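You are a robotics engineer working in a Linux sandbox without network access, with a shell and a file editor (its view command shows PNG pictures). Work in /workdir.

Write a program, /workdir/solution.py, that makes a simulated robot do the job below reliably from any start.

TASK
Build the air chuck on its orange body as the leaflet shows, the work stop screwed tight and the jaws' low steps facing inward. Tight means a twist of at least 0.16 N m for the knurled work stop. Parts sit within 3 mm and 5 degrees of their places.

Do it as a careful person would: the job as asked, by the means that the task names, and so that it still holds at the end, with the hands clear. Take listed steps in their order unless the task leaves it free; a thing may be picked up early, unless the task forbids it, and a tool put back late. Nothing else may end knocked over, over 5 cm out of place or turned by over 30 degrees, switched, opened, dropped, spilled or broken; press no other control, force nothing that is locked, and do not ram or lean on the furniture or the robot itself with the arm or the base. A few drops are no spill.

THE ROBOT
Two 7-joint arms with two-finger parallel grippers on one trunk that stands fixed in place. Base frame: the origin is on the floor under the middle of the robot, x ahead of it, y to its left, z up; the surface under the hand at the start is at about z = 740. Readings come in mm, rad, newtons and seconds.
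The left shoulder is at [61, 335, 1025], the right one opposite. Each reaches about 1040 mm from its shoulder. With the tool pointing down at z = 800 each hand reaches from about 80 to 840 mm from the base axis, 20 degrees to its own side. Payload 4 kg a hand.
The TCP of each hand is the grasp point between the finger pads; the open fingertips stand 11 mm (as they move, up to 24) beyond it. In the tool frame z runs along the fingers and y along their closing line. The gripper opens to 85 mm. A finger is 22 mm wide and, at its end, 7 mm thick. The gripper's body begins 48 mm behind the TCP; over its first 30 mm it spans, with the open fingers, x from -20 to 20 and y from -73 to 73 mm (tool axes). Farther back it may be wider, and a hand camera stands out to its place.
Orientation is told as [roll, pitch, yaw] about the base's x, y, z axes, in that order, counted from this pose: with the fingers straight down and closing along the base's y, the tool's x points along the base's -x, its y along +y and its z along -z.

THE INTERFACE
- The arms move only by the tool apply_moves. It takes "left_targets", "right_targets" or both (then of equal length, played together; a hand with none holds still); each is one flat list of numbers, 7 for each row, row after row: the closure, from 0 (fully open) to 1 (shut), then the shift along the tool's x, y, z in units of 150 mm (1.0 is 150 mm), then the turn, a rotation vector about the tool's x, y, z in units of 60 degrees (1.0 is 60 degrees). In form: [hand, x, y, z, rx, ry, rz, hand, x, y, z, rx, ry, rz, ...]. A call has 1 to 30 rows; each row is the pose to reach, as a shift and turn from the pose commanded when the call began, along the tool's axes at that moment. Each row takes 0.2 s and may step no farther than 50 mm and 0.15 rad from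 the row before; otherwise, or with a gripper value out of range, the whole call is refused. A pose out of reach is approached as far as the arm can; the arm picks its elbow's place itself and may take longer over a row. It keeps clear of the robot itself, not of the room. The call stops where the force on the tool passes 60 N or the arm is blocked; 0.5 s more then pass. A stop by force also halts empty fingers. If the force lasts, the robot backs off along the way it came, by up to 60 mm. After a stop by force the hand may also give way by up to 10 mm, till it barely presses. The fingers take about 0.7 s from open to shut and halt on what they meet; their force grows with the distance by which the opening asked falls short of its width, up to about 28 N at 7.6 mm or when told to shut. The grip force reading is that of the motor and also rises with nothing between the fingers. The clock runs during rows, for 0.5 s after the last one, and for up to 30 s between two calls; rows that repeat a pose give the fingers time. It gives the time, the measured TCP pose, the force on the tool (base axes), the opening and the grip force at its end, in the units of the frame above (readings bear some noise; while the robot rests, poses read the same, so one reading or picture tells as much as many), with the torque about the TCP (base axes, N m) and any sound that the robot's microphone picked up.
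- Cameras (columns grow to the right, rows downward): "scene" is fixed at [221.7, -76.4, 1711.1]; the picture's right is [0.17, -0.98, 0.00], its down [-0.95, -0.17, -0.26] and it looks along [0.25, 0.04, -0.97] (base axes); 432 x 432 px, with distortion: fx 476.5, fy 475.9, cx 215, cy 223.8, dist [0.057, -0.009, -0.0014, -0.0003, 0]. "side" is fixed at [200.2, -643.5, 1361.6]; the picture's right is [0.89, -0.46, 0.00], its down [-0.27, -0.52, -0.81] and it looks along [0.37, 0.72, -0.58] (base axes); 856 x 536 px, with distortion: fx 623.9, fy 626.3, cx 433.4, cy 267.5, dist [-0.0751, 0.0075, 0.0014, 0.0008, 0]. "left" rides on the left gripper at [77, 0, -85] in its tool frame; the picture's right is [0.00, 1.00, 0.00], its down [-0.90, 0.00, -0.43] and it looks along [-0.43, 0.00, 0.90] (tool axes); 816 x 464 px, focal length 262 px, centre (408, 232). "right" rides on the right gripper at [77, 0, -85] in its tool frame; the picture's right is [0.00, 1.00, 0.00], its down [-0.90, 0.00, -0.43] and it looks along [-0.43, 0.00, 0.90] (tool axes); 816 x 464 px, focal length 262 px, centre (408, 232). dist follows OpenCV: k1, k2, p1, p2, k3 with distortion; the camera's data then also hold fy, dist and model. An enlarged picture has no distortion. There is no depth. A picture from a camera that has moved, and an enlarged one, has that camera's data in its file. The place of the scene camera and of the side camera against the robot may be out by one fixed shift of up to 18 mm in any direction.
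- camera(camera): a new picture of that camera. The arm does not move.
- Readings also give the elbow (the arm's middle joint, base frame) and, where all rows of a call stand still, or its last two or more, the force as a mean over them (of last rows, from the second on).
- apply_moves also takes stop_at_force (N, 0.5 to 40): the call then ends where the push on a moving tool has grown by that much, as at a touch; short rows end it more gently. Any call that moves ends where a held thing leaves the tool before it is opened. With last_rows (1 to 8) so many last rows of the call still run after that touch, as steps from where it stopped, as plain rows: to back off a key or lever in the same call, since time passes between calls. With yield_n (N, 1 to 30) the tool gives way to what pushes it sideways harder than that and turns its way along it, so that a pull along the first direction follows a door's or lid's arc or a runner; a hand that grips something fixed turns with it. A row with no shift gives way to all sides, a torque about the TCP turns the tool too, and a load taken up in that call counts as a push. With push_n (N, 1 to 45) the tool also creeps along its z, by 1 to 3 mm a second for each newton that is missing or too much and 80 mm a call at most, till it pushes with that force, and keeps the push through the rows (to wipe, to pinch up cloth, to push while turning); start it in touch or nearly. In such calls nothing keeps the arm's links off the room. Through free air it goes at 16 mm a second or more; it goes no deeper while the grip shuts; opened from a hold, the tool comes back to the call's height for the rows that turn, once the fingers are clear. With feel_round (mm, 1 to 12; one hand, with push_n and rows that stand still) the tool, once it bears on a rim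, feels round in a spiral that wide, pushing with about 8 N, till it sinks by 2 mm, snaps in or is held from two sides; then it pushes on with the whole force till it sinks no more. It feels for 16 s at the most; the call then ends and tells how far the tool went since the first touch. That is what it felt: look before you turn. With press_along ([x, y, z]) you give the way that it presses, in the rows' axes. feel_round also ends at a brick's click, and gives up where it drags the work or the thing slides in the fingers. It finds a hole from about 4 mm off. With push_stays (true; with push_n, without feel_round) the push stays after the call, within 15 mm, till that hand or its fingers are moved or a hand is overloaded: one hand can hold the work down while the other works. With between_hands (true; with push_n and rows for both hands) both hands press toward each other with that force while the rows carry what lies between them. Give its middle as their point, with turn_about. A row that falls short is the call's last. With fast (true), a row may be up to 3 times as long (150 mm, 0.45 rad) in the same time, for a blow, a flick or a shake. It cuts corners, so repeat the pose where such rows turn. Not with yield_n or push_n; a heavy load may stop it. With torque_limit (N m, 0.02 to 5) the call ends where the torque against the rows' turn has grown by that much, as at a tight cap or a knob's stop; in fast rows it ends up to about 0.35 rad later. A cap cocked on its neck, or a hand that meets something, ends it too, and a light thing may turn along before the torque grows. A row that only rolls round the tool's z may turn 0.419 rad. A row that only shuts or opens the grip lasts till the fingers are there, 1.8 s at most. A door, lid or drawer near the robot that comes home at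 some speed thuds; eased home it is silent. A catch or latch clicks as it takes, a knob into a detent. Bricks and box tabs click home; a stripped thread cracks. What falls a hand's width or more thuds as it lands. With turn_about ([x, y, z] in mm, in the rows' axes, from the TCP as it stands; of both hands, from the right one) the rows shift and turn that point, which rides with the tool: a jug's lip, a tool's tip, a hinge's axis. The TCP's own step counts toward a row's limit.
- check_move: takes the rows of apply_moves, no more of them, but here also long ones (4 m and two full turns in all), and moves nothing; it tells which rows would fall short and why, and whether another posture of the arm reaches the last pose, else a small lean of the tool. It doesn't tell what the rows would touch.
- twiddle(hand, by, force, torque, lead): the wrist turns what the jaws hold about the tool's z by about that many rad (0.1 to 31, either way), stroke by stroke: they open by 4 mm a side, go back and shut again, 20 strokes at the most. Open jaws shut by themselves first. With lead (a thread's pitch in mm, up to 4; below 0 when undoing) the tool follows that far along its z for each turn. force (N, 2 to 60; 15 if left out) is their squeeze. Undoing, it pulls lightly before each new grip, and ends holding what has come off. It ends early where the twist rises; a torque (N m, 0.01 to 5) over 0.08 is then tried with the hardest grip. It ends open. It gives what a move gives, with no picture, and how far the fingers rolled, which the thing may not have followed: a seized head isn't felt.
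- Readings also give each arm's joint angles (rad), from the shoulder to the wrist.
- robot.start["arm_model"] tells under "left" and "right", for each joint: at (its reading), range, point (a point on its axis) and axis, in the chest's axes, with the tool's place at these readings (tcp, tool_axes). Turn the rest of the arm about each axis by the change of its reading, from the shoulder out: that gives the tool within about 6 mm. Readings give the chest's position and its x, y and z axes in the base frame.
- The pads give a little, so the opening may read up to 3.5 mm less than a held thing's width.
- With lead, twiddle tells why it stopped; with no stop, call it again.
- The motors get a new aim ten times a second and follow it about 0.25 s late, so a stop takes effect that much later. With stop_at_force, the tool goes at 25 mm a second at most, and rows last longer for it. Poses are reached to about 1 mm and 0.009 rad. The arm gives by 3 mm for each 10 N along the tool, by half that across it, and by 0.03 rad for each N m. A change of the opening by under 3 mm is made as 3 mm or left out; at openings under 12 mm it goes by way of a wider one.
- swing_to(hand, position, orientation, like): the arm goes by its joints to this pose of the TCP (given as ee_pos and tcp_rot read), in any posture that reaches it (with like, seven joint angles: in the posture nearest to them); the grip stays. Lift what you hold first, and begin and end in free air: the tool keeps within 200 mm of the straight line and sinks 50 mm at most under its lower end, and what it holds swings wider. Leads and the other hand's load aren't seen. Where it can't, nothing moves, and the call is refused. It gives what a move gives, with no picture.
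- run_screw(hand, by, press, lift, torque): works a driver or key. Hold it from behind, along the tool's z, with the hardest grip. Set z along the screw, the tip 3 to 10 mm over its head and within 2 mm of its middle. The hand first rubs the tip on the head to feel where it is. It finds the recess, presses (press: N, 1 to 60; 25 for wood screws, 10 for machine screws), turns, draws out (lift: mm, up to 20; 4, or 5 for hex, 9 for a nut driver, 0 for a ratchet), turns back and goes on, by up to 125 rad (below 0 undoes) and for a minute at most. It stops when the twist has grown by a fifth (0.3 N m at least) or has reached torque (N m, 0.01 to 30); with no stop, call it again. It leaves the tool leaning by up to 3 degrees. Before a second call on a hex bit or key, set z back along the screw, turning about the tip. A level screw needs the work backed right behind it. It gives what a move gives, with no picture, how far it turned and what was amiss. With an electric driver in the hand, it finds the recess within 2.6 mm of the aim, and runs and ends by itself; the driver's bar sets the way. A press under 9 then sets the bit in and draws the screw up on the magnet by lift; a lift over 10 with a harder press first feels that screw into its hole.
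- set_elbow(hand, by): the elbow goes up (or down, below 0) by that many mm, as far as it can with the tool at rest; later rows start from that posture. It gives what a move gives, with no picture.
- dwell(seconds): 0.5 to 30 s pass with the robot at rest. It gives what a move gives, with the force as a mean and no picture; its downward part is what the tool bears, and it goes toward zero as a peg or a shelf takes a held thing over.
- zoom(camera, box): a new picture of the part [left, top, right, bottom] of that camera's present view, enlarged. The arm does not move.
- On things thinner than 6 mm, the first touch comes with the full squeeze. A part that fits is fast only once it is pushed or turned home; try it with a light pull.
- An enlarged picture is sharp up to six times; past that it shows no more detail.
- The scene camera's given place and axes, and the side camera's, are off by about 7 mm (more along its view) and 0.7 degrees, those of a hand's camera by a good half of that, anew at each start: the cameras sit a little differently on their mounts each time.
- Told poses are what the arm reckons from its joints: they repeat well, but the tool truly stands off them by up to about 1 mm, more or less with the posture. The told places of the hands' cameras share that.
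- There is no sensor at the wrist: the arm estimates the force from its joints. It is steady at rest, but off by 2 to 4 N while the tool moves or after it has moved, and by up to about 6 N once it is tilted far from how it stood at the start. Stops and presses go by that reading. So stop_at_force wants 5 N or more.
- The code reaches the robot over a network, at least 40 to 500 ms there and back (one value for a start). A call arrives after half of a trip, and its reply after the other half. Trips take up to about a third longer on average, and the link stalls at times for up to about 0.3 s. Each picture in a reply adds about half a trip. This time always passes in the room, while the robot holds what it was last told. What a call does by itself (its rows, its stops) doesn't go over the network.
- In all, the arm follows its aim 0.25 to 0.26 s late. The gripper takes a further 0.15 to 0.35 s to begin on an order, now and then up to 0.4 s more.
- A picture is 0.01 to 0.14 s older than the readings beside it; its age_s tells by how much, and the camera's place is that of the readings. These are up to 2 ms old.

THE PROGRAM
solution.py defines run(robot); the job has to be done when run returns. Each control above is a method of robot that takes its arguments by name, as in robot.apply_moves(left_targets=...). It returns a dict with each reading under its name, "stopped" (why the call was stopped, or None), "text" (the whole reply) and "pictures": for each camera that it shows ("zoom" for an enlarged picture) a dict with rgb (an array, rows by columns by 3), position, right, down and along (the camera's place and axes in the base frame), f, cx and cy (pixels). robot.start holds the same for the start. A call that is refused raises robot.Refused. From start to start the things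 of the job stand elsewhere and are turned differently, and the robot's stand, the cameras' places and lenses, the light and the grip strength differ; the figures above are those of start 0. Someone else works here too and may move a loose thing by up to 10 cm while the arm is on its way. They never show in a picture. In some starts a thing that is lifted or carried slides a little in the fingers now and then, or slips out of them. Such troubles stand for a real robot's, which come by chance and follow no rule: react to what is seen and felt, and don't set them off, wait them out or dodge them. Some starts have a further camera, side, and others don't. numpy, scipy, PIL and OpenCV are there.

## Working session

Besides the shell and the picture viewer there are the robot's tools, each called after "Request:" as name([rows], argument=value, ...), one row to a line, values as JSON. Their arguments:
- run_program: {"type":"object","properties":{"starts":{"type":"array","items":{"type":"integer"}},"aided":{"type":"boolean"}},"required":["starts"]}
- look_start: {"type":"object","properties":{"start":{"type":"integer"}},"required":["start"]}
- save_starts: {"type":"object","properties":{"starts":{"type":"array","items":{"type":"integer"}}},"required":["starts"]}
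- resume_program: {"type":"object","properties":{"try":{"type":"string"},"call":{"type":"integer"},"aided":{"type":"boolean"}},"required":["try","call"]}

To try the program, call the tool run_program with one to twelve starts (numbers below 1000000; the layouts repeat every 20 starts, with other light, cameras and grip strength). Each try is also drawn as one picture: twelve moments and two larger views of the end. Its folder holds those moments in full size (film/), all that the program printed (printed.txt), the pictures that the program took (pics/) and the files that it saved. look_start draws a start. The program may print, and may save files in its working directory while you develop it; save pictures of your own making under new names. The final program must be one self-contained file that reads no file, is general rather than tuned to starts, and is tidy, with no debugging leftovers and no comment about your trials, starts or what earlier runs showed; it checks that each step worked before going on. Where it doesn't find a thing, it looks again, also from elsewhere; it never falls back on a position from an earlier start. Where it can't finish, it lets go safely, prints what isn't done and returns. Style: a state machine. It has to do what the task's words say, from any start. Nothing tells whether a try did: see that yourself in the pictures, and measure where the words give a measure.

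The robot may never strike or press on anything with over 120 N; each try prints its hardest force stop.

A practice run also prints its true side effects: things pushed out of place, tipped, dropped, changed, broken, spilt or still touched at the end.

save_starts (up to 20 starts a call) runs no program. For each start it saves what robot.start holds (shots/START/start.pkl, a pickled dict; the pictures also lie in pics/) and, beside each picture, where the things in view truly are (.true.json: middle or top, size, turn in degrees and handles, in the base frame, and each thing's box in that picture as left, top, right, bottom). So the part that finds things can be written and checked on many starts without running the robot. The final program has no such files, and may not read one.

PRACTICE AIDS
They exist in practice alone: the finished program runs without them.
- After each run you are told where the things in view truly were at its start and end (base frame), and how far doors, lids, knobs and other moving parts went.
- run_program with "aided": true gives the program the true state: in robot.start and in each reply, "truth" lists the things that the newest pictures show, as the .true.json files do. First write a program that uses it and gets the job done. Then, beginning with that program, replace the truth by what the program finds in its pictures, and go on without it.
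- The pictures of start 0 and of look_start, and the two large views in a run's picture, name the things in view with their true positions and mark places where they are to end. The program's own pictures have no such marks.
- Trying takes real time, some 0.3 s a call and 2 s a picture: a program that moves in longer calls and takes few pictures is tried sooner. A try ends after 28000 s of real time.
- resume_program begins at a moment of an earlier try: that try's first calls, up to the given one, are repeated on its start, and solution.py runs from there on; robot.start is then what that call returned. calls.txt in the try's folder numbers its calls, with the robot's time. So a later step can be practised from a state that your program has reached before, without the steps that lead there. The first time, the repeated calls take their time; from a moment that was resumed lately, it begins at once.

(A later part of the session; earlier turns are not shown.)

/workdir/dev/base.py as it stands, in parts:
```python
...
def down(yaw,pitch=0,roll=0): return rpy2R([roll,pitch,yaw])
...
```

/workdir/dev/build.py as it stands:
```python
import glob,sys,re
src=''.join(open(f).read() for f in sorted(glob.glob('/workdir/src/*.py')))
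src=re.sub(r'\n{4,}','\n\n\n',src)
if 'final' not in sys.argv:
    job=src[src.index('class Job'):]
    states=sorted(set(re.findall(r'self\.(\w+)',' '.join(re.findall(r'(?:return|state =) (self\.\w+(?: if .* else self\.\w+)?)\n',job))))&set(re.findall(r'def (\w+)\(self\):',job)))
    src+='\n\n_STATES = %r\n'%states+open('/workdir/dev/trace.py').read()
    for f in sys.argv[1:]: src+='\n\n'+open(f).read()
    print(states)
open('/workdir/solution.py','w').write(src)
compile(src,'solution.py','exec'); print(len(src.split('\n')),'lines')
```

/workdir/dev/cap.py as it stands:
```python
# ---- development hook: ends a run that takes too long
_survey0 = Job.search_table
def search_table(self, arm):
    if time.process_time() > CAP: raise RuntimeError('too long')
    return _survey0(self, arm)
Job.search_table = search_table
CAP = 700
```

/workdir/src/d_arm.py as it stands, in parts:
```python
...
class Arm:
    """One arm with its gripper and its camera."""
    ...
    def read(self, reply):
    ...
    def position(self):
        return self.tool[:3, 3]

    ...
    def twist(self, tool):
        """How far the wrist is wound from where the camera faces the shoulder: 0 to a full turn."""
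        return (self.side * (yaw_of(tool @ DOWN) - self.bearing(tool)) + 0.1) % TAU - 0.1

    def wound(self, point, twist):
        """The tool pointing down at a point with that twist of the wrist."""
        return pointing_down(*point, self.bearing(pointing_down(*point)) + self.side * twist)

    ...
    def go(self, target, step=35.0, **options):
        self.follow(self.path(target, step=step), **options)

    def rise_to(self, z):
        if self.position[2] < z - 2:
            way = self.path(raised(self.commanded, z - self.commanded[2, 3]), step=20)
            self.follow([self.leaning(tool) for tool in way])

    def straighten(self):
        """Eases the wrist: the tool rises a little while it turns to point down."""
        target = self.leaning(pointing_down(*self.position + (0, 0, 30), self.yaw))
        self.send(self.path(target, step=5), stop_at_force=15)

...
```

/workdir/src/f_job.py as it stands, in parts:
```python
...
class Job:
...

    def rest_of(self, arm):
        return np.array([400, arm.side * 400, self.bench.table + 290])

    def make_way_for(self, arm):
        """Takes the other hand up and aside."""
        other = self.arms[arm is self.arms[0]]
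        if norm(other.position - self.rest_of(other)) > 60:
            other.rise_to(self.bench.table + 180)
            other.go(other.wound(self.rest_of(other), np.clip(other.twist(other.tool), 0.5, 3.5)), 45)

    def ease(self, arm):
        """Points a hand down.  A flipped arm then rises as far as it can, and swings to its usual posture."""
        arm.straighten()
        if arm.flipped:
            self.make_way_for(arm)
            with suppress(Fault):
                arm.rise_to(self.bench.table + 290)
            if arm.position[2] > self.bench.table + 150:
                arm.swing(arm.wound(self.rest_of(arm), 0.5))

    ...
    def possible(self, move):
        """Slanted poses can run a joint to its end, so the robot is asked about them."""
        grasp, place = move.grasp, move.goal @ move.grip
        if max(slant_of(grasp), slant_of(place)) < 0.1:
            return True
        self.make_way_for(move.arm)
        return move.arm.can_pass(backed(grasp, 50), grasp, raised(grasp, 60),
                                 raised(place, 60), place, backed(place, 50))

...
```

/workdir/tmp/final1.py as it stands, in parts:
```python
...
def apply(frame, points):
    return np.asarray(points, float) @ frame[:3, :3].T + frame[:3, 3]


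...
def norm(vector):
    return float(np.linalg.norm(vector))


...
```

View /workdir/runs/035_start136/film.png

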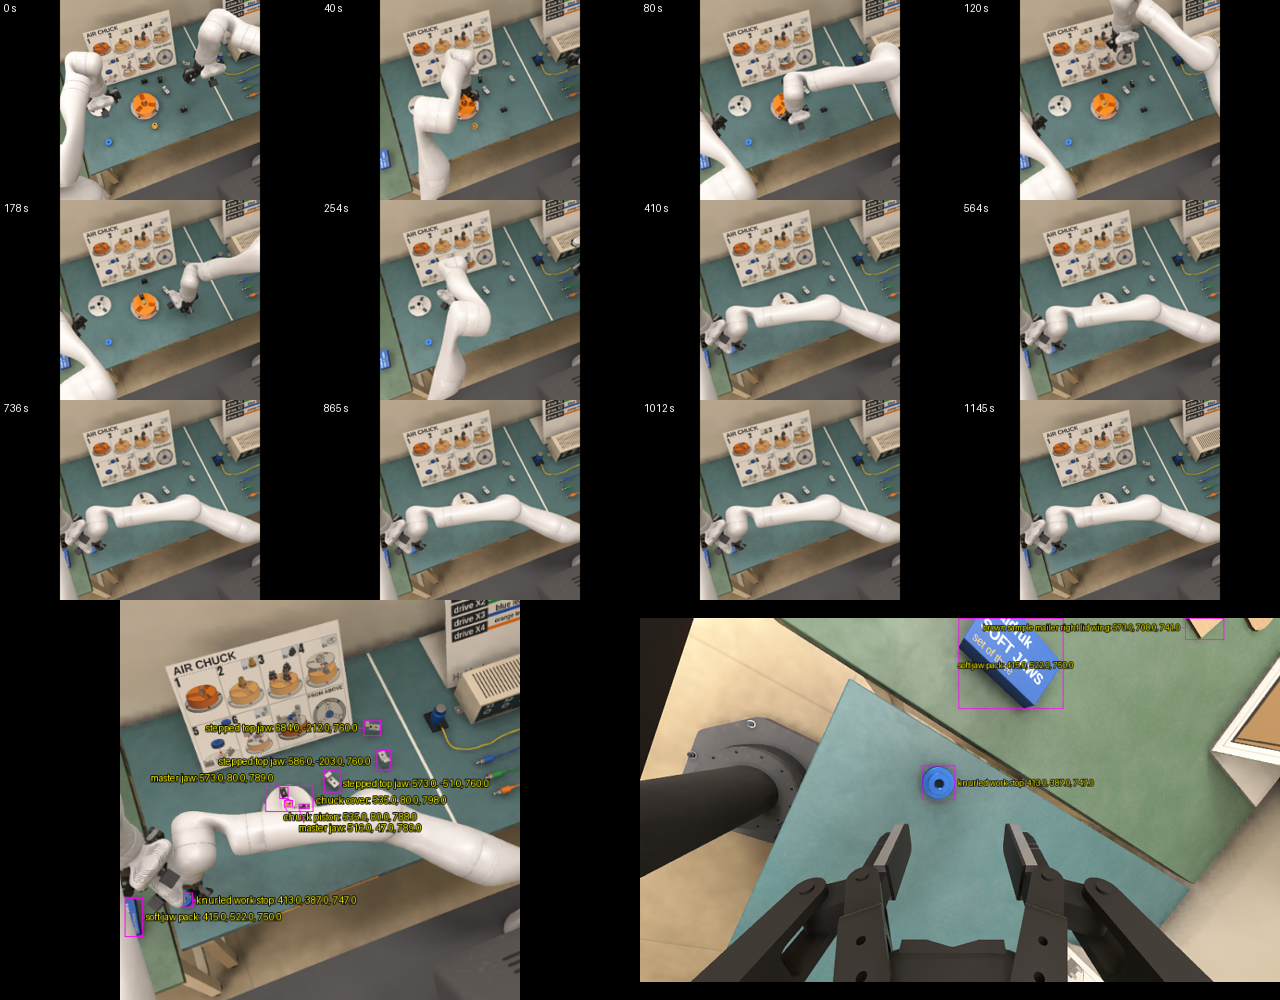

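```bash
cd /workdir; python3 - <<'E'
def sub(f,a,b):
    s=open(f).read(); assert s.count(a)==1,(f,a); open(f,'w').write(s.replace(a,b))
f='src/f_job.py'
sub(f,'''    def rest_of(self, arm):
        return np.array([400, arm.side * 400, self.bench.table + 290])

    def make_way_for(self, arm):
        """Takes the other hand up and aside."""
        other = self.arms[arm is self.arms[0]]
        if norm(other.position - self.rest_of(other)) > 60:
            other.rise_to(self.bench.table + 180)
            other.go(other.wound(self.rest_of(other), np.clip(other.twist(other.tool), 0.5, 3.5)), 45)

    def ease(self, arm):
        """Points a hand down.  A flipped arm then rises as far as it can, and swings to its usual posture."""
        arm.straighten()
        if arm.flipped:
            self.make_way_for(arm)
''','''    def rest_of(self, arm, shunned=()):
        """Where a hand waits: high up, and well to its own side of those poses of the other hand."""
        places = [apply(tool, point) for tool in shunned for point in ((0, 0, 0), Arm.WRIST)]
        aside = max(400, arm.side * arm.position[1], *(arm.side * y + 300 for _, y, _ in places))
        return np.array([400, arm.side * min(aside, 780), self.bench.table + 290])

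    def make_way_for(self, arm, *targets):
        """Takes the other hand up and aside."""
        other = self.arms[arm is self.arms[0]]
        rest = self.rest_of(other, (arm.tool, *targets))
        if norm(other.position - rest) > 60:
            other.rise_to(self.bench.table + 180)
            other.go(other.wound(rest, np.clip(other.twist(other.tool), 0.5, 3.5)), 45)

    def ease(self, arm):
        """Points a hand down.  A flipped arm then rises as far as it can, and swings to its usual posture."""
        arm.straighten()
        if arm.flipped:
            self.make_way_for(arm)
''')
sub(f,'''        self.make_way_for(arm)
        points = hand_points''','''        self.make_way_for(arm, target)
        points = hand_points''')
sub(f,"self.make_way_for(move.arm)\n","self.make_way_for(move.arm, grasp, place)\n")
E
python3 dev/s.py 035 -q | cut -c1-200;  n=$(grep -n "Setback in pick" runs/035_start141/trace.txt | head -1 | cut -d: -f1); sed -n "$((n-14)),$((n+5))p" runs/035_start141/trace.txt | cut -c1-220; grep -n "^== pick" runs/035_start141/trace.txt | cut -c1-120; cat dev/resume.py; grep -n -E "^(1[0-9][0-9]) " runs/035_start136/calls.txt | awk '$2>325 && $2<356'
```

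```text
035_start130 OK cpu 64 gaps -0.4..0.2 miss 0.6 ['calibrate#0 pads 0.33', 'calibrate#0 pads 0.39', 'calibrate#0 pads 0.34', 'calibrate#0 pads 0.30', 'calibrate#0 pads 0.26', 'calibrate#0 pads 0.28', 'c
  !! Setback in carry: the right arm stopped short: stopped in row 4 (right hand): the held thing left the tool; the commanded pose is now the measured  [right master jaw 0]
035_start131 OK cpu 35 gaps -0.6..0.0 miss 0.6 ['calibrate#0 pads 0.43', 'calibrate#0 pads 0.39', 'calibrate#0 pads 0.29', 'calibrate#0 pads 0.29', 'calibrate#0 pads 0.24', 'calibrate#0 pads 0.26', 'c
  !! Setback in carry: the right arm stopped short: stopped in row 7 (right hand): the held thing left the tool; the commanded pose is now the measured  [right top jaw 2]
035_start132 OK cpu 60 gaps -0.5..0.2 miss 0.6 ['calibrate#0 pads 0.53', 'calibrate#0 pads 0.40', 'calibrate#0 pads 0.21', 'calibrate#0 pads 0.30', 'calibrate#0 pads 0.24', 'calibrate#0 pads 0.27', 'c
  !! Setback in carry: the left arm stopped short: stopped in row 5 (left hand): the held thing left the tool; the commanded pose is now the measured on [left top jaw 2]
035_start133 OK cpu 59 gaps -0.5..0.2 miss 0.8 ['calibrate#0 pads 0.25', 'calibrate#0 pads 0.37', 'calibrate#0 pads 0.33', 'calibrate#0 pads 0.30', 'calibrate#0 pads 0.24', 'calibrate#0 pads 0.25', 'c
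  !! Setback in carry: the right arm stopped short: stopped in row 7 (right hand): the held thing left the tool; the commanded pose is now the measured  [right master jaw 0]
035_start134 OK cpu 44 gaps -0.6..0.1 miss 0.6 ['calibrate#0 pads 0.40', 'calibrate#0 pads 0.39', 'calibrate#0 pads 0.32', 'calibrate#0 pads 0.36', 'calibrate#0 pads 0.26', 'calibrate#0 pads 0.27', 'c
  !! Setback in carry: the right arm stopped short: stopped in row 5 (right hand): the held thing left the tool; the commanded pose is now the measured  [right top jaw 1]
035_start135 OK cpu 27 gaps -0.8..0.1 miss 0.6 ['calibrate#0 pads 0.42', 'calibrate#0 pads 0.37', 'calibrate#0 pads 0.28', 'calibrate#0 pads 0.35', 'calibrate#0 pads 0.23', 'calibrate#0 pads 0.26', 'c
035_start136 FAIL cpu 685 gaps -0.6..0.0 miss 0.7 ['calibrate#0 pads 0.39', 'calibrate#0 pads 0.41', 'calibrate#0 pads 0.31', 'calibrate#0 pads 0.34', 'calibrate#0 pads 0.27', 'calibrate#0 pads 0.27',
  !! Setback in pick: the master jaw is no longer where it was [right master jaw 0]
  !! Setback in carry: the left arm stopped short: stopped in row 5 (left hand): the held thing left the tool; the commanded pose is now the measured on [left master jaw 1]
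  !! Setback in carry: the left arm stopped short: stopped in row 5 (left hand): the held thing left the tool; the commanded pose is now the measured on [left work stop 0]
  !! Setback in pick: the right arm stopped short: out of reach [right work stop None]
  !! Setback in recover: the right arm stopped short: out of reach [right work stop None]
  !! Setback in survey: the right arm stopped short: out of reach [right work stop None]
  !! Setback in survey: the right arm stopped short: out of reach [right work stop None]
  !! Setback in survey: the right arm stopped short: out of reach [right work stop None]
  !! Setback in survey: the right arm stopped short: out of reach [right work stop None]
  !! Setback in survey: the right arm stopped short: out of reach [right work stop None]
  !! Setback in survey: the right arm stopped short: out of reach [right work stop None]
  !! Setback in survey: the right arm stopped short: out of reach [right work stop None]
  !! Setback in survey: the right arm stopped short: out of reach [right work stop None]
  !! Setback in survey: the right arm stopped short: out of reach [right work stop None]
  !! Setback in survey: the right arm stopped short: out of reach [right work stop None]
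  !! Setback in survey: the right arm stopped short: out of reach [right work stop None]
  !! Setback in survey: the right arm stopped short: out of reach [right work stop None]
  !! Setback in survey: the right arm stopped short: out of reach [right work stop None]
  !! Setback in survey: the right arm stopped short: out of reach [right work stop None]
  !! Setback in survey: the right arm stopped short: out of reach [right work stop None]
  !! Setback in survey: the right arm stopped short: out of reach [right work stop None]
  !! Setback in survey: the right arm stopped short: out of reach [right work stop None]
  !! Setback in survey: the right arm stopped short: out of reach [right work stop None]
  !! Setback in survey: the right arm stopped short: out of reach [right work stop None]
  !! Setback in survey: the right arm stopped short: out of reach [right work stop None]
  !! Setback in survey: the right arm stopped short: out of reach [right work stop None]
  !! Setback in survey: the right arm stopped short: out of reach [right work stop None]
  !! Setback in survey: the right arm stopped short: out of reach [right work stop None]
  !! Setback in survey: the right arm stopped short: out of reach [right work stop None]
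  !! Setback in survey: the right arm stopped short: out of reach [right work stop None]
  !! The right hand could not be taken away: the right arm stopped short: out of reach [right work stop None]
  !! Not done. Still to be put in or made fast: 1 x work stop, 3 x top jaw [right work stop None]
035_start137 OK cpu 25 gaps -0.6..0.0 miss 0.5 ['calibrate#0 pads 0.39', 'calibrate#0 pads 0.41', 'calibrate#0 pads 0.36', 'calibrate#0 pads 0.36', 'calibrate#0 pads 0.25', 'calibrate#0 pads 0.31', 'c
035_start138 OK cpu 28 gaps -0.6..0.1 miss 0.8 ['calibrate#0 pads 0.32', 'calibrate#0 pads 0.41', 'calibrate#0 pads 0.34', 'calibrate#0 pads 0.32', 'calibrate#0 pads 0.28', 'calibrate#0 pads 0.31', 'c
035_start140 OK cpu 42 gaps -0.4..0.3 miss 0.5 ['calibrate#0 pads 0.39', 'calibrate#0 pads 0.38', 'calibrate#0 pads 0.32', 'calibrate#0 pads 0.32', 'calibrate#0 pads 0.24', 'calibrate#0 pads 0.26', 'c
  !! Setback in pick: the master jaw is no longer where it was [right master jaw 1]
035_start141 OK cpu 41 gaps -0.8..0.3 miss 0.4 ['calibrate#0 pads 0.39', 'calibrate#0 pads 0.38', 'calibrate#0 pads 0.19', 'calibrate#0 pads 0.20', 'calibrate#0 pads 0.24', 'calibrate#0 pads 0.25', 'c
  !! Setback in pick: the fingers do not hold the work stop [right work stop 0]
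035_start212 OK cpu 25 gaps -0.6..0.3 miss 0.7 ['calibrate#0 pads 0.41', 'calibrate#0 pads 0.43', 'calibrate#0 pads 0.34', 'calibrate#0 pads 0.32', 'calibrate#0 pads 0.25', 'calibrate#0 pads 0.27', 'c
== check  cpu 19
      #37 cover 0.83 ev959 [534.89  29.79 797.83] yaw 120.0 tilt 0.3
== choose  cpu 19
== pick ('right', 'work stop', 0, 'cost 5.0 margin 6.0 w 32 slants 0 0') cpu 20
   l t260.7 [535.3  29.9 920.1] yaw4.184 lean [-2.  7.] w 40.3 0.1 F [-1.9, 0.7, -0.8] q [ 1.01  0.84  0.94  1.27 -0.66  1.35 -1.14] el [ 234.   67. 1303.] 
   l t264.0 [ 399.2  400.  1029.3] yaw3.689 lean [-0.  0.] w 40.3 0.0 F [1.7, 1.7, -0.8] q [ 0.72  0.17  1.09  1.81 -0.16  1.25 -0.13] el [ 124.  286. 1438.] 
   r t269.3 [376.4 -49.  918.6] yaw-1.351 lean [-2. -3.] w 44.5 0.1 F [-2.2, 0.2, 0.1] q [ 0.7   0.41 -0.04  1.78  0.02  0.95  1.04] el [ 192. -226. 1411.] 
   r t273.8 [359.1 230.6 823.5] yaw0.522 lean [-0.  1.] w 44.0 0.0 F [0.2, 1.0, -1.2] q [ 0.89  1.03 -0.46  1.    0.42  1.2   2.36] el [ 289.  -54. 1245.] 
   r t275.4 [359.2 231.2 817.6] yaw0.522 lean [-0.  1.] w 44.0 0.0 F [-1.7, 1.1, -0.7] q [ 0.89  1.03 -0.46  1.    0.42  1.19  2.35] el [ 290.  -53. 1242.] 
      #38 work stop 0.19 ev-71 [358.54 231.1  746.44] yaw -0.3 tilt 0.2 d [ 0.13  0.43 -0.63] [ 0.01  0.02 -0.19]
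      #38 work stop 0.78 ev215 [361.45 234.53 747.07] yaw 0.3 tilt 0.1
   r t277.7 [361.1 234.7 817.7] yaw0.522 lean [-0.  1.] w 44.0 0.0 F [-1.2, 0.2, -0.2] q [ 0.9   1.04 -0.46  0.98  0.42  1.2   2.36] el [ 290.  -50. 1239.] 
   r t281.2 [361.6 234.8 767.2] yaw0.522 lean [-0.  1.] w 44.5 0.1 F [-0.9, 1.1, 0.4] q [ 0.9   1.11 -0.45  1.01  0.45  1.11  2.34] el [ 298.  -40. 1215.] 
   r t283.1 [361.6 234.8 767.3] yaw0.522 lean [-0.  1.] w 0.0 31.4 F [-0.9, 1.2, 0.5] q [ 0.9   1.11 -0.45  1.01  0.45  1.11  2.34] el [ 298.  -40. 1215.] 
!! Setback in pick: the fingers do not hold the work stop
== recover  cpu 20
   r t284.9 [361.6 234.8 767.3] yaw0.522 lean [-0.  1.] w 38.1 0.1 F [-0.9, 1.1, 0.5] q [ 0.9   1.11 -0.45  1.01  0.45  1.11  2.34] el [ 298.  -40. 1215.] 
   r t286.6 [361.4 235.  782.9] yaw0.522 lean [-0.  1.] w 38.1 0.0 F [-0.2, 0.2, 0.0] q [ 0.9   1.09 -0.45  1.    0.44  1.13  2.35] el [ 296.  -43. 1223.] 
   r t288.7 [361.7 234.7 854. ] yaw0.522 lean [-0.  1.] w 38.1 0.1 F [-1.4, 1.1, -0.2] q [ 0.9   1.01 -0.48  0.94  0.42  1.28  2.37] el [ 286.  -57. 1252.] 
   r t291.6 [ 360.7  235.6 1050.2] yaw0.579 lean [ 34. -22.] w 38.1 0.1 F [-1.9, 1.7, 0.4] q [ 0.97  0.9  -0.5   0.5   0.41  1.75  2.52] el [ 251.  -63. 1288.] 
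174:== pick ('left', 'piston', 0, 'cost 4.7 margin 6.0 w 20 slants 0 0') cpu 15
203:== pick ('right', 'master jaw', 2, 'cost 5.1 margin 6.0 w 14 slants 0 0') cpu 15
234:== pick ('right', 'master jaw', 1, 'cost 5.9 margin 6.0 w 14 slants 0 0') cpu 16
263:== pick ('left', 'master jaw', 0, 'cost 13.3 margin 6.0 w 14 slants 0 0') cpu 17
292:== pick ('left', 'cover', 0, 'cost 5.4 margin 6.0 w 34 slants 0 0') cpu 18
319:== pick ('right', 'work stop', 0, 'cost 5.0 margin 6.0 w 32 slants 0 0') cpu 20
348:== pick ('left', 'work stop', 0, 'cost 5.2 margin 6.0 w 32 slants 1 0') cpu 28
381:== pick ('left', 'work stop', 0, 'cost 6.4 margin 3.8 w 32 slants 0 0') cpu 30
399:== pick ('right', 'work stop', 0, 'cost 7.6 margin 2.6 w 32 slants 0 0') cpu 33
421:== pick ('left', 'top jaw', 2, 'cost 2.4 margin 6.0 w 18 slants 0 0') cpu 35
450:== pick ('right', 'top jaw', 1, 'cost 2.6 margin 6.0 w 18 slants 0 0') cpu 37
481:== pick ('left', 'top jaw', 0, 'cost 2.7 margin 6.0 w 18 slants 0 0') cpu 38
# ---- development hook: begins as after a setback
_fb0 = Job.find_body
def find_body(self):
    r = _fb0(self); self.setbacks = max(self.setbacks, 1); return r
Job.find_body = find_body
_run1 = run
def run(robot):
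    start = dict(robot.apply_moves(left_targets=[0.0] * 7, right_targets=[0.0] * 7))
    start['pictures'] = {n: robot.camera(camera=n)['pictures'][n] for n in ('left', 'right')}
    start['arm_model'] = {n: dict(point=p) for n, p in {'left': [[60.0, 330.0, -128.4], [56.9, 334.4, 0.0], [126.3, 391.0, 190.4], [196.8, 437.2, 383.3], [374.9, 330.1, 366.6], [466.7, 278.2, 356.9], [466.5, 277.8, 189.4]], 'right': [[60.0, -330.0, -128.4], [60.1, -335.4, 0.0], [134.4, -339.9, 196.9], [204.7, -333.0, 395.2], [359.9, -198.5, 359.2], [440.6, -132.5, 340.3], [440.5, -132.4, 172.8]]}.items()}
    class Proxy:
        def __getattr__(self, name): return getattr(robot, name)
    proxy = Proxy(); proxy.start = start
    _run1(proxy)
162:162 325.2 s apply_moves
163:163 327.0 s apply_moves
164:164 329.5 s apply_moves
165:165 329.8 s camera
166:166 330.6 s zoom
167:167 343.8 s check_move
168:168 344.1 s check_move
169:169 347.1 s apply_moves
170:170 347.3 s check_move
171:171 352.5 s apply_moves
172:172 354.2 s apply_moves
173:173 355.9 s apply_moves
```

```bash
cd /workdir && wc -l src/*.py && python3 dev/build.py dev/cap.py && awk 'length>120' src/*.py | head; grep -n "rest_of\|make_way_for" src/*.py
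```

```text
  104 src/a_head.py
  239 src/b_shapes.py
  319 src/c_vision.py
  204 src/d_arm.py
  301 src/e_plan.py
  472 src/f_job.py
 1639 total
['aim', 'calibrate', 'carry', 'check', 'choose', 'find_body', 'finish', 'give_up', 'insert', 'inspect', 'level', 'pick', 'recover', 'release', 'screw', 'set_down', 'survey', 'unscrew']
1721 lines
src/f_job.py:44:    def rest_of(self, arm, shunned=()):
src/f_job.py:50:    def make_way_for(self, arm, *targets):
src/f_job.py:53:        rest = self.rest_of(other, (arm.tool, *targets))
src/f_job.py:62:            self.make_way_for(arm)
src/f_job.py:66:                arm.swing(arm.wound(self.rest_of(arm), 0.5))
src/f_job.py:70:        self.make_way_for(arm, target)
src/f_job.py:259:        self.make_way_for(move.arm, grasp, place)
src/f_job.py:452:            self.make_way_for(arm)
```

```bash
cd /workdir && cat src/f_job.py
```

```text
# --------------------------------------------------------------------------------------- job

THREAD_PITCH = 1.25
TIGHTENING = (0.3, 0.25, 0.21)      # N m, the lower ones where the fingers slip; the task asks for 0.16
PATIENCE = 30                       # setbacks before the job is given up
RESTING_TILTS = np.radians((0, 90, 104, 154, 180))
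ALL_TILTS = np.radians(np.arange(0, 181, 15))
ROLLS = (-0.7, -0.35, 0.35, 0.7, np.pi)
STANDING = (0.005, 0.005, 0.3, 15, 15, 2)       # how far a fit may turn and shift from its guess
LYING = (0.15, 0.15, 0.3, 15, 15, 8)
SEATED = (0.05, 0.05, 0.05, 2, 2, 2)
LOOKOUTS = ((590, 150, 0.4), (420, 170, 0.4), (560, 340, 0.5),      # spread over a hand's reach: x, y to its
            (480, 20, 1.4), (400, 360, 0.1), (620, 230, 2.5))       # own side, and the wrist's twist


class Job:
    """The state machine: each state is a method that returns the next one, or raises a Fault."""

    def __init__(self, robot):
        self.robot = robot
        self.arms = [Arm(robot, "left"), Arm(robot, "right")]
        self.bench = Bench()
        self.body_seen_by = {}
        self.move = None
        self.setbacks = 0
        self.stalls, self.tight = 0, False          # of the work stop

    def run(self):
        state = self.calibrate
        while state:
            if self.setbacks > PATIENCE:
                state = self.give_up
            try:
                state = state()
            except (Fault, self.robot.Refused) as fault:
                print(f"Setback in {state.__name__}: {fault}")
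                self.setbacks += 1
                state = self.recover

    # getting about

    def rest_of(self, arm, shunned=()):
        """Where a hand waits: high up, and well to its own side of those poses of the other hand."""
        places = [apply(tool, point) for tool in shunned for point in ((0, 0, 0), Arm.WRIST)]
        aside = max(400, arm.side * arm.position[1], *(arm.side * y + 300 for _, y, _ in places))
        return np.array([400, arm.side * min(aside, 780), self.bench.table + 290])

    def make_way_for(self, arm, *targets):
        """Takes the other hand up and aside."""
        other = self.arms[arm is self.arms[0]]
        rest = self.rest_of(other, (arm.tool, *targets))
        if norm(other.position - rest) > 60:
            other.rise_to(self.bench.table + 180)
            other.go(other.wound(rest, np.clip(other.twist(other.tool), 0.5, 3.5)), 45)

    def ease(self, arm):
        """Points a hand down.  A flipped arm then rises as far as it can, and swings to its usual posture."""
        arm.straighten()
        if arm.flipped:
            self.make_way_for(arm)
            with suppress(Fault):
                arm.rise_to(self.bench.table + 290)
            if arm.position[2] > self.bench.table + 150:
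                arm.swing(arm.wound(self.rest_of(arm), 0.5))

    def travel(self, arm, target, load=None):
        """Up, across and down, no higher than it takes to clear what stands on the table."""
        self.make_way_for(arm, target)
        points = hand_points(round(max(arm.asked, arm.opening)))
        if load:
            points = np.vstack([points, apply(inverse(arm.tool), load.points)])
        way = [arm.commanded, *arm.path(target)]
        levels = np.array([tool[2, 3] + max(0, (self.bench.skyline(hand) + 12 - hand[:, 2]).max())
                           for tool, hand in ((tool, apply(tool, points)) for tool in way)])
        apart = abs(np.arange(len(way)) - np.arange(len(way))[:, None])
        levels = (levels - 28 * np.maximum(apart - 1, 0)).max(1)
        arm.rise_to(levels[0])
        arm.follow([arm.leaning(raised(tool, level - tool[2, 3])) for tool, level in zip(way[1:], levels[1:])])
        if levels[-1] > target[2, 3] + 1:
            arm.go(target, 10, stop_at_force=10)

    def overlook(self, arm, x, y, twist=0.5):
        """Takes a hand high above a spot, or as near to that as it reaches."""
        away = (x, y) - arm.shoulder[:2]
        x, y = arm.shoulder[:2] + unit(away) * min(norm(away), 690)
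        self.travel(arm, arm.leaning(arm.wound((x, y, self.bench.table + 310), twist)))

    def vantages(self):
        """Yields hands that overlook the table, each time from another place."""
        for arm in sorted(self.arms, key=lambda arm: abs(arm.position[1])):
            if arm.position[2] > self.bench.table + 250:
                yield arm
        for x, y, twist in LOOKOUTS:
            for arm in self.arms[::-1]:
                self.overlook(arm, x, arm.side * y, twist + 0.3 * (self.setbacks % 3))
                yield arm

    # finding parts

    def polish(self, view, fit):
        """Tries a fit rolled, turned over, nearer and farther, for as long as that suits the picture clearly better."""
        for _ in range(4):
            guesses = [turned(fit.pose, angle * axis, fit.middle) for axis in fit.pose[:3, :3].T for angle in ROLLS]
            guesses += [shifted(fit.pose, depth * unit(fit.middle - view.eye)) for depth in (-6, 0, 6, 12)]
            rivals = view.search(fit.shape, guesses, 8, LYING, keep=len(guesses))
            rival = next((rival for rival in rivals if self.bench.bears(rival) and view.credible(rival)), fit)
            if view.evidence(rival) < view.evidence(fit) + 12:
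                break
            fit = rival
        return fit

    def identify(self, arm, spot, standing, fallen):
        """Yields the part at a spot, if it is one of the shapes that may stand there, or may lie there anyhow."""
        def fits(shapes, tilts, step, spread):
            for shape in shapes:
                guesses = [shape.resting(attitude, spot) for attitude in shape.attitudes(tilts, step)]
                likely = view.likeliest(shape, guesses, 0.9 * size, min(3 + len(guesses) // 25, 30))
                settled = [bench.settled(fit, view.eye) for fit in likely]
                refined = view.search(shape, settled, 4, spread, keep=len(settled))
                yield from (fit for fit in refined if bench.bears(fit) and view.credible(fit))

        bench, size = self.bench, max(shape.radius for shape in standing + fallen)
        view = arm.zoom(spot + (0, 0, 15), size + 24, bench.chuck())
        found = [*fits(standing, [0], QUARTER, STANDING), *fits(fallen, RESTING_TILTS, QUARTER, LYING)]
        if bench.props(spot, size) and not any(fit.score > SURE for fit in found):
            found += fits(fallen, ALL_TILTS[:4] if COVER in fallen else ALL_TILTS, 0.3, LYING)
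        found.sort(key=view.evidence, reverse=True)
        found += [self.polish(view, fit) for fit in found[:4] if fit.shape in fallen and 0.38 < fit.score < 0.85]
        if found and bench.plausible(best := max(found, key=view.evidence)):
            yield best

    def see_in_seat(self, arm, shape, seat):
        """Yields the part that is seen in a seat, or some way above it."""
        view = arm.zoom(apply(seat, shape.middle), shape.radius + 8, self.bench.chuck())
        fit = view.confirm(shape, (raised(seat, height) for height in (0, 2.5, 5, 7.5)), SEATED)
        if fit.score > SEEN and view.credible(fit):
            yield fit

    def still_seated(self, arm, part):
        view = arm.zoom(part.middle, part.shape.radius + 8, self.bench.things(but=part))
        fit = view.confirm(part.shape, (part.pose, view.slide(part.shape, part.pose, 4).pose), SEATED)
        return fit.score > SEEN and close(part.shape.aligned(fit.pose, part.pose), part.pose, 3, 0.08)

    def search_table(self, arm):
        """Yields the parts that show as blots on the bare table, for as long as any is missing."""
        bench, chart = self.bench, TableMap(arm.look(), self.bench.table, 15)
        bare = chart.bare(bench.body.middle)
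        ground = chart.bare(bench.body.middle, 90) if self.setbacks else bare       # a part may roll far
        blots = chart.blots(chart.plain(ground, bench.things()))
        for spot, radius in sorted(blots, key=lambda blot: norm(blot[0] - bench.body.middle)):
            foot = chart.view.on_level(chart.view.project(spot), bench.table)
            if bench.missing() and not chart.view.hidden(foot[None], bench.loose, 4)[0]:
                shapes = [COVER] if radius > 30 else [PISTON, MASTER_JAW, WORK_STOP, TOP_JAW]
                fallen = [shape for shape in shapes if self.setbacks and shape in bench.missing()]
                yield from self.identify(arm, np.r_[spot[:2], bench.table], shapes, fallen)
        bench.plain |= chart.plain(bare, bench.things())

    def search_chuck(self, arm):
        """Yields a missing part that has come to lie in a free seat, on the chuck or against it."""
        bench, kind = self.bench, self.bench.kind
        top, rise = bench.body.pose[:3, 3] + (0, 0, 48), np.array([0, 0, 15])
        if arm not in self.body_seen_by or kind.shape not in bench.missing() or norm((arm.position - top)[:2]) > 220:
            return
        for seat in bench.free_seats(bench.step):
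            seen = self.see_in_seat(arm, kind.shape, self.body_seen_by[arm] @ kind.seats[seat])
            yield from filter(bench.plausible, seen)
        for spot in arm.zoom(top, 115, bench.things()).strange_spots(top + rise, 100, kind.shape.radius, bench.loose):
            if kind.shape in bench.missing():
                yield from self.identify(arm, spot - rise, [], [kind.shape])

    # states: getting ready

    def calibrate(self):
        for arm in self.arms:
            if arm.mount is arm.told_mount:
                if self.setbacks:
                    self.overlook(arm, 380 + 50 * (self.setbacks % 4), arm.side * 200)
                arm.calibrate(max(0.8 - 0.05 * self.setbacks, 0.6))
        return self.find_body

    def find_body(self):
        bench = self.bench
        for arm in self.vantages():
            for spot in TableMap(arm.look(), bench.table, 40).orange_spots():
                view = arm.zoom(spot, BODY.radius + 45)
                guesses = [upright(*spot[:2], bench.table, turn) for turn in BODY.turns(0.2)]
                fit = view.search(BODY, guesses, 45, (*STANDING[:5], 10))[0]
                if fit.score > 0.7:
                    bench.body, bench.table = fit, fit.pose[2, 3]
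                    return self.survey
        raise Fault("the orange body is not to be seen")

    def survey(self):
        """Looks about till every part that is still needed has been seen.  A doubtful sight of a
        fallen part has to wait till other places have been tried."""
        bench, doubtful = self.bench, []
        for count, arm in enumerate(self.vantages()):
            for part in chain(self.search_table(arm), self.search_chuck(arm)):
                if part.score > SURE or bench.standing(part):
                    bench.note(part)
                else:
                    doubtful.append(part)
            for part in sorted(doubtful, key=lambda part: -part.score):
                if count >= 3 and part.shape in bench.missing() and not bench.taken(part):
                    bench.note(part)
            if not bench.missing():
                break
        if not any(part.shape is bench.kind.shape for part in bench.loose):
            self.setbacks += PATIENCE // 3
            raise Fault(f"no {bench.kind.shape.name} is to be seen")
        return self.choose

    def level(self):
        """Looks at the body from two sides: the lean that turns with the hand is the camera's."""
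        bench, sights = self.bench, []
        arm = next(arm for arm in self.arms if arm not in self.body_seen_by)
        for twist in (0.5, 0.5 + np.pi):
            self.travel(arm, arm.leaning(arm.wound(bench.body.middle + (0, 0, 115), twist) @ pose((-20, 0, 0))))
            view = arm.zoom(bench.body.middle, 80)
            fit = view.search(BODY, [bench.body.pose], 10, (0.03, 0.03, 0.05, 8, 8, 8))[0]
            if fit.score < 0.45:
                raise Fault(f"the {arm.name} camera does not show the body clearly")
            sights.append((arm.tool.copy(), inverse(view.camera) @ fit.pose, lean_of(fit.pose)))
        (first, _, lean), (_, _, opposite) = sights
        arm.mount = turned(arm.mount, (opposite - lean) / 2 @ first[:3, :3], finger_pads(OPEN).middle)
        self.body_seen_by[arm] = between(*(tool @ arm.mount @ seen for tool, seen, _ in sights), 0.5)
        bench.body, bench.table = Fit(BODY, self.body_seen_by[arm]), self.body_seen_by[arm][2, 3]
        return self.choose

    def choose(self):
        """Decides which part to take next, with which hand, and where to."""
        bench = self.bench
        for arm in self.arms:
            if arm.flipped:
                self.ease(arm)
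        if len(self.body_seen_by) < len(self.arms):
            return self.level
        if bench.step is None:
            return self.inspect
        parts = [part for part in bench.loose if part.shape is bench.kind.shape]
        if not parts:
            return self.survey
        moves = Planner(bench, self.arms).moves(list(filter(bench.on_chuck, parts)) or parts)
        self.move = next(filter(self.possible, moves), None)
        if not self.move:
            bench.loose = [part for part in bench.loose if part.shape is not bench.kind.shape]
            self.setbacks += PATIENCE // 4
            raise Fault(f"no {bench.kind.shape.name} can be taken where it lies")
        self.setbacks += self.move.seat is None
        return self.pick

    def possible(self, move):
        """Slanted poses can run a joint to its end, so the robot is asked about them."""
        grasp, place = move.grasp, move.goal @ move.grip
        if max(slant_of(grasp), slant_of(place)) < 0.1:
            return True
        self.make_way_for(move.arm, grasp, place)
        return move.arm.can_pass(backed(grasp, 50), grasp, raised(grasp, 60),
                                 raised(place, 60), place, backed(place, 50))

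    # states: handling a part

    def clear_of(self, part, tool):
        """The tool drawn back along its fingers till their tips are above the part."""
        top = max(part.points[:, 2].max(), self.bench.table + 40)
        return backed(tool, min((top + 14 - tool[2, 3]) / -tool[2, 2] + tip_reach(0), 65))

    def pick(self):
        """Looks at the part from close above, and takes it."""
        move, bench, arm, shape = self.move, self.bench, self.move.arm, self.move.part.shape
        arm.asked = move.width + 2 * move.margin
        above = pointing_down(*move.grasp[:3, 3], yaw_of(move.grasp @ DOWN))
        self.travel(arm, arm.leaning(self.clear_of(move.part, above)))
        bench.forget(move.part.middle, 1)
        view = arm.zoom(move.part.middle, shape.radius + 8, bench.chuck())
        spread = STANDING if bench.standing(move.part) else LYING
        in_place = view.refine(shape, move.part.pose, spread, slack=2.5)
        fit = max(*view.search(shape, [move.part.pose], 12, spread), in_place, key=view.evidence)
        if self.setbacks:
            fit = self.polish(view, fit)
        if not (bench.plausible(fit) and view.credible(fit)):
            bench.refuted.append(move.part)
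            raise Fault(f"the {shape.name} is no longer where it was")
        fit.pose = shape.aligned(fit.pose, move.part.pose)
        if not close(fit.pose, move.part.pose, 20, 0.2):
            bench.loose.append(fit)
            self.move = None
            raise Fault(f"the {shape.name} lies otherwise than it seemed")
        move.part = fit
        self.travel(arm, self.clear_of(move.part, move.grasp))
        arm.go(move.grasp, 5, stop_at_force=8)
        arm.set_fingers(SHUT)
        self.check_hold()
        if move.seat is not None and in_seat(move.part, move.goal, bench.kind):
            move.goal = shape.aligned(move.goal, move.part.pose)
            return self.screw if shape is WORK_STOP else self.insert
        return self.carry

    def check_hold(self):
        if not self.move.holds():
            raise Fault(f"the fingers do not hold the {self.move.part.shape.name}")

    def carry(self):
        move = self.move
        height = 25 if move.seat is None else self.bench.kind.hover
        self.travel(move.arm, move.above_goal(height), move.held)
        self.check_hold()
        return self.set_down if move.seat is None else self.aim

    def measure_hold(self):
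        """Finds how the part sits between the pads, where it may have slid or swung."""
        move, arm, shape = self.move, self.move.arm, self.move.part.shape
        view = arm.zoom(move.held.middle, shape.radius + 8)
        pads = arm.tool @ pose((0, 0, tip_reach(move.width) - 6))
        starts = (pads @ pose((0, 0, slide), (0, swing, 0)) @ inverse(pads) @ move.held.pose
                  for swing, slide in product((0, -0.2, 0.2), (0, 3, 6)))
        fit = view.confirm(shape, starts, (0.01, 0.1, 0.02, 3, 0.5, 3), pads)
        if fit.score > SEEN:
            move.grip = inverse(fit.pose) @ arm.tool
        return fit.score > SEEN

    def set_down(self):
        """Puts the part on the table.  One that is not sure to stay as it was put is looked for anew."""
        move, arm = self.move, self.move.arm
        steady = move.exact and self.measure_hold()
        arm.send(arm.path(move.above_goal(12), move.above_goal(-1.5), step=3), stop_at_force=6)
        self.check_hold()
        self.let_go()
        self.move = None
        if steady:
            self.bench.loose.append(Fit(move.part.shape, move.goal))
            return self.choose
        self.overlook(arm, *arm.position[:2])
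        return self.survey

    def aim(self):
        """Measures the part in the fingers and the chuck below it with the same camera, and lines them up."""
        move, bench, arm, kind = self.move, self.bench, self.move.arm, self.bench.kind
        if not self.measure_hold():
            raise Fault(f"the {kind.shape.name} is not to be seen in the fingers")
        view = arm.zoom(bench.body.middle, 75, [move.held, *bench.seated.values()])
        body = view.refine(BODY, self.body_seen_by[arm], (0.002, 0.002, 0.002, 0.7, 0.7, 0.4), slack=2)
        move.goal = kind.shape.aligned(body.pose @ kind.seats[move.seat], move.held.pose)
        if bench.room(apply(move.above_goal(0), hand_points(round(move.width)))) < 0:
            raise Fault(f"the {kind.shape.name} sits askew in the fingers")
        arm.go(move.above_goal(move.gap() - 2))
        arm.go(move.above_goal(kind.lead + 3), 5, stop_at_force=8)
        return self.insert

    def insert(self):
        """Lowers the part into its seat, or the work stop onto its stud.  A chamfer may halt the first push."""
        move, arm, kind = self.move, self.move.arm, self.bench.kind
        depth = kind.lead if kind.shape is WORK_STOP else 0
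        target = move.above_goal(depth - 2)
        for force in (10, 16):
            way = arm.path(target, step=2.5)
            arm.send(way + 2 * way[-1:], stop_at_force=force)
            self.check_hold()
            if move.gap() < depth + 2:
                return self.screw if kind.shape is WORK_STOP else self.release
            target = raised(arm.commanded, depth - 2 - move.gap())
        raise Fault(f"the {kind.shape.name} does not go in")

    def screw(self):
        """Turns the work stop down as far as one call goes."""
        move, arm = self.move, self.move.arm
        move.part, self.tight = move.held, False
        if self.stalls >= 2 and move.gap() > 1.5:
            return self.unscrew
        arm.twiddle(25.0, torque=TIGHTENING[min(self.stalls, 2)], lead=THREAD_PITCH)
        self.tight = "torque asked for" in (arm.stopped or "")
        return self.release

    def unscrew(self):
        """Turns back a work stop that will not run, to start it afresh once it has come off."""
        move, arm = self.move, self.move.arm
        arm.twiddle(-25.0, lead=-THREAD_PITCH)
        if arm.opening > move.width + 2.5:          # the fingers end open while it is on its thread
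            return self.release
        self.stalls = 0
        arm.set_fingers(SHUT)
        return self.carry

    def let_go(self):
        move, arm = self.move, self.move.arm
        arm.set_fingers(max(arm.opening, move.width + 6))
        arm.go(self.clear_of(Fit(move.part.shape, move.goal), arm.commanded), 10, stop_at_force=15)

    def release(self):
        self.let_go()
        return self.check

    def check(self):
        """Looks whether the part is home.  If it is not, it counts as loose where it stands."""
        move, bench, shape = self.move, self.bench, self.move.part.shape
        fit = next(self.see_in_seat(move.arm, shape, move.goal), None)
        if not fit:
            raise Fault(f"the {shape.name} is not to be seen in its place")
        if close(shape.aligned(fit.pose, move.goal), move.goal, 1.8, 0.06) and (self.tight or shape is not WORK_STOP):
            bench.seated[bench.step, move.seat] = Fit(shape, move.goal)
        else:
            stalled = shape is not WORK_STOP or fit.pose[2, 3] > move.part.pose[2, 3] - 0.8
            self.stalls += stalled and shape is WORK_STOP
            self.setbacks += stalled
            bench.loose.append(fit)
        self.move = None
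        return self.choose

    # states: trouble, and the end

    def recover(self):
        """Tries again with a part that is still held; else looks afresh at what lies round the hand."""
        move, bench = self.move, self.bench
        for arm in self.arms:
            if arm.at_limit:
                self.ease(arm)
        if not bench.body:
            return self.calibrate
        if not move:
            return self.choose
        if move.holds():
            move.tries += 1
            if move.tries >= 3:
                ways = Planner(bench, self.arms).set_downs(replace(move, part=move.held, tries=0), move.attitude(0))
                self.move = ways[self.setbacks % len(ways[:4])] if ways else move
            return self.carry
        self.move, arm = None, move.arm
        bench.failed.append((arm, move.grasp))
        bench.forget(arm.position, 110)
        arm.set_fingers(max(arm.opening, move.width) + 6)
        arm.send(arm.path(backed(arm.commanded, 15), step=5), stop_at_force=15)
        self.overlook(arm, *arm.position[:2])
        return self.survey

    def inspect(self):
        """A last look at the parts on top of the finished chuck, from other sides too if need be."""
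        bench = self.bench
        arm = min(self.arms, key=lambda arm: norm(arm.position - bench.body.middle))
        doubtful = [key for key, part in bench.seated.items() if part.shape in (WORK_STOP, TOP_JAW)]
        for twist in (np.clip(arm.twist(arm.tool), 0.5, 5.5), 1.5, 3.5):
            self.travel(arm, arm.leaning(arm.wound(bench.body.middle + (0, 0, 190), twist)))
            doubtful = [key for key in doubtful if not self.still_seated(arm, bench.seated[key])]
            if not doubtful:
                return self.finish
        gone = [bench.seated.pop(key).shape.name for key in doubtful]
        raise Fault("no longer in its place: " + ", ".join(gone))

    def finish(self):
        for arm in self.arms:
            self.make_way_for(arm)
        print("The chuck is built: all parts are in their places and the work stop is tight.")

    def give_up(self):
        """Sets down what is held, takes the hands away and tells what is left to do."""
        for arm in self.arms:
            try:
                if arm.asked == SHUT and arm.opening > 2:
                    drop = self.bench.table + 15 - arm.position[2]
                    arm.send(arm.path(raised(arm.commanded, drop), step=10)[:30], stop_at_force=8)
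                arm.set_fingers(arm.opening + 8)
                arm.rise_to(self.bench.table + 200)
            except (Fault, self.robot.Refused) as fault:
                print(f"The {arm.name} hand could not be taken away: {fault}")
        left = [f"{len(self.bench.free_seats(step))} x {kind.shape.name}"
                for step, kind in enumerate(KINDS) if self.bench.free_seats(step)]
        print("Not done. Still to be put in or made fast:", ", ".join(left) or "nothing, but the last look failed")


def run(robot):
    Job(robot).run()
```

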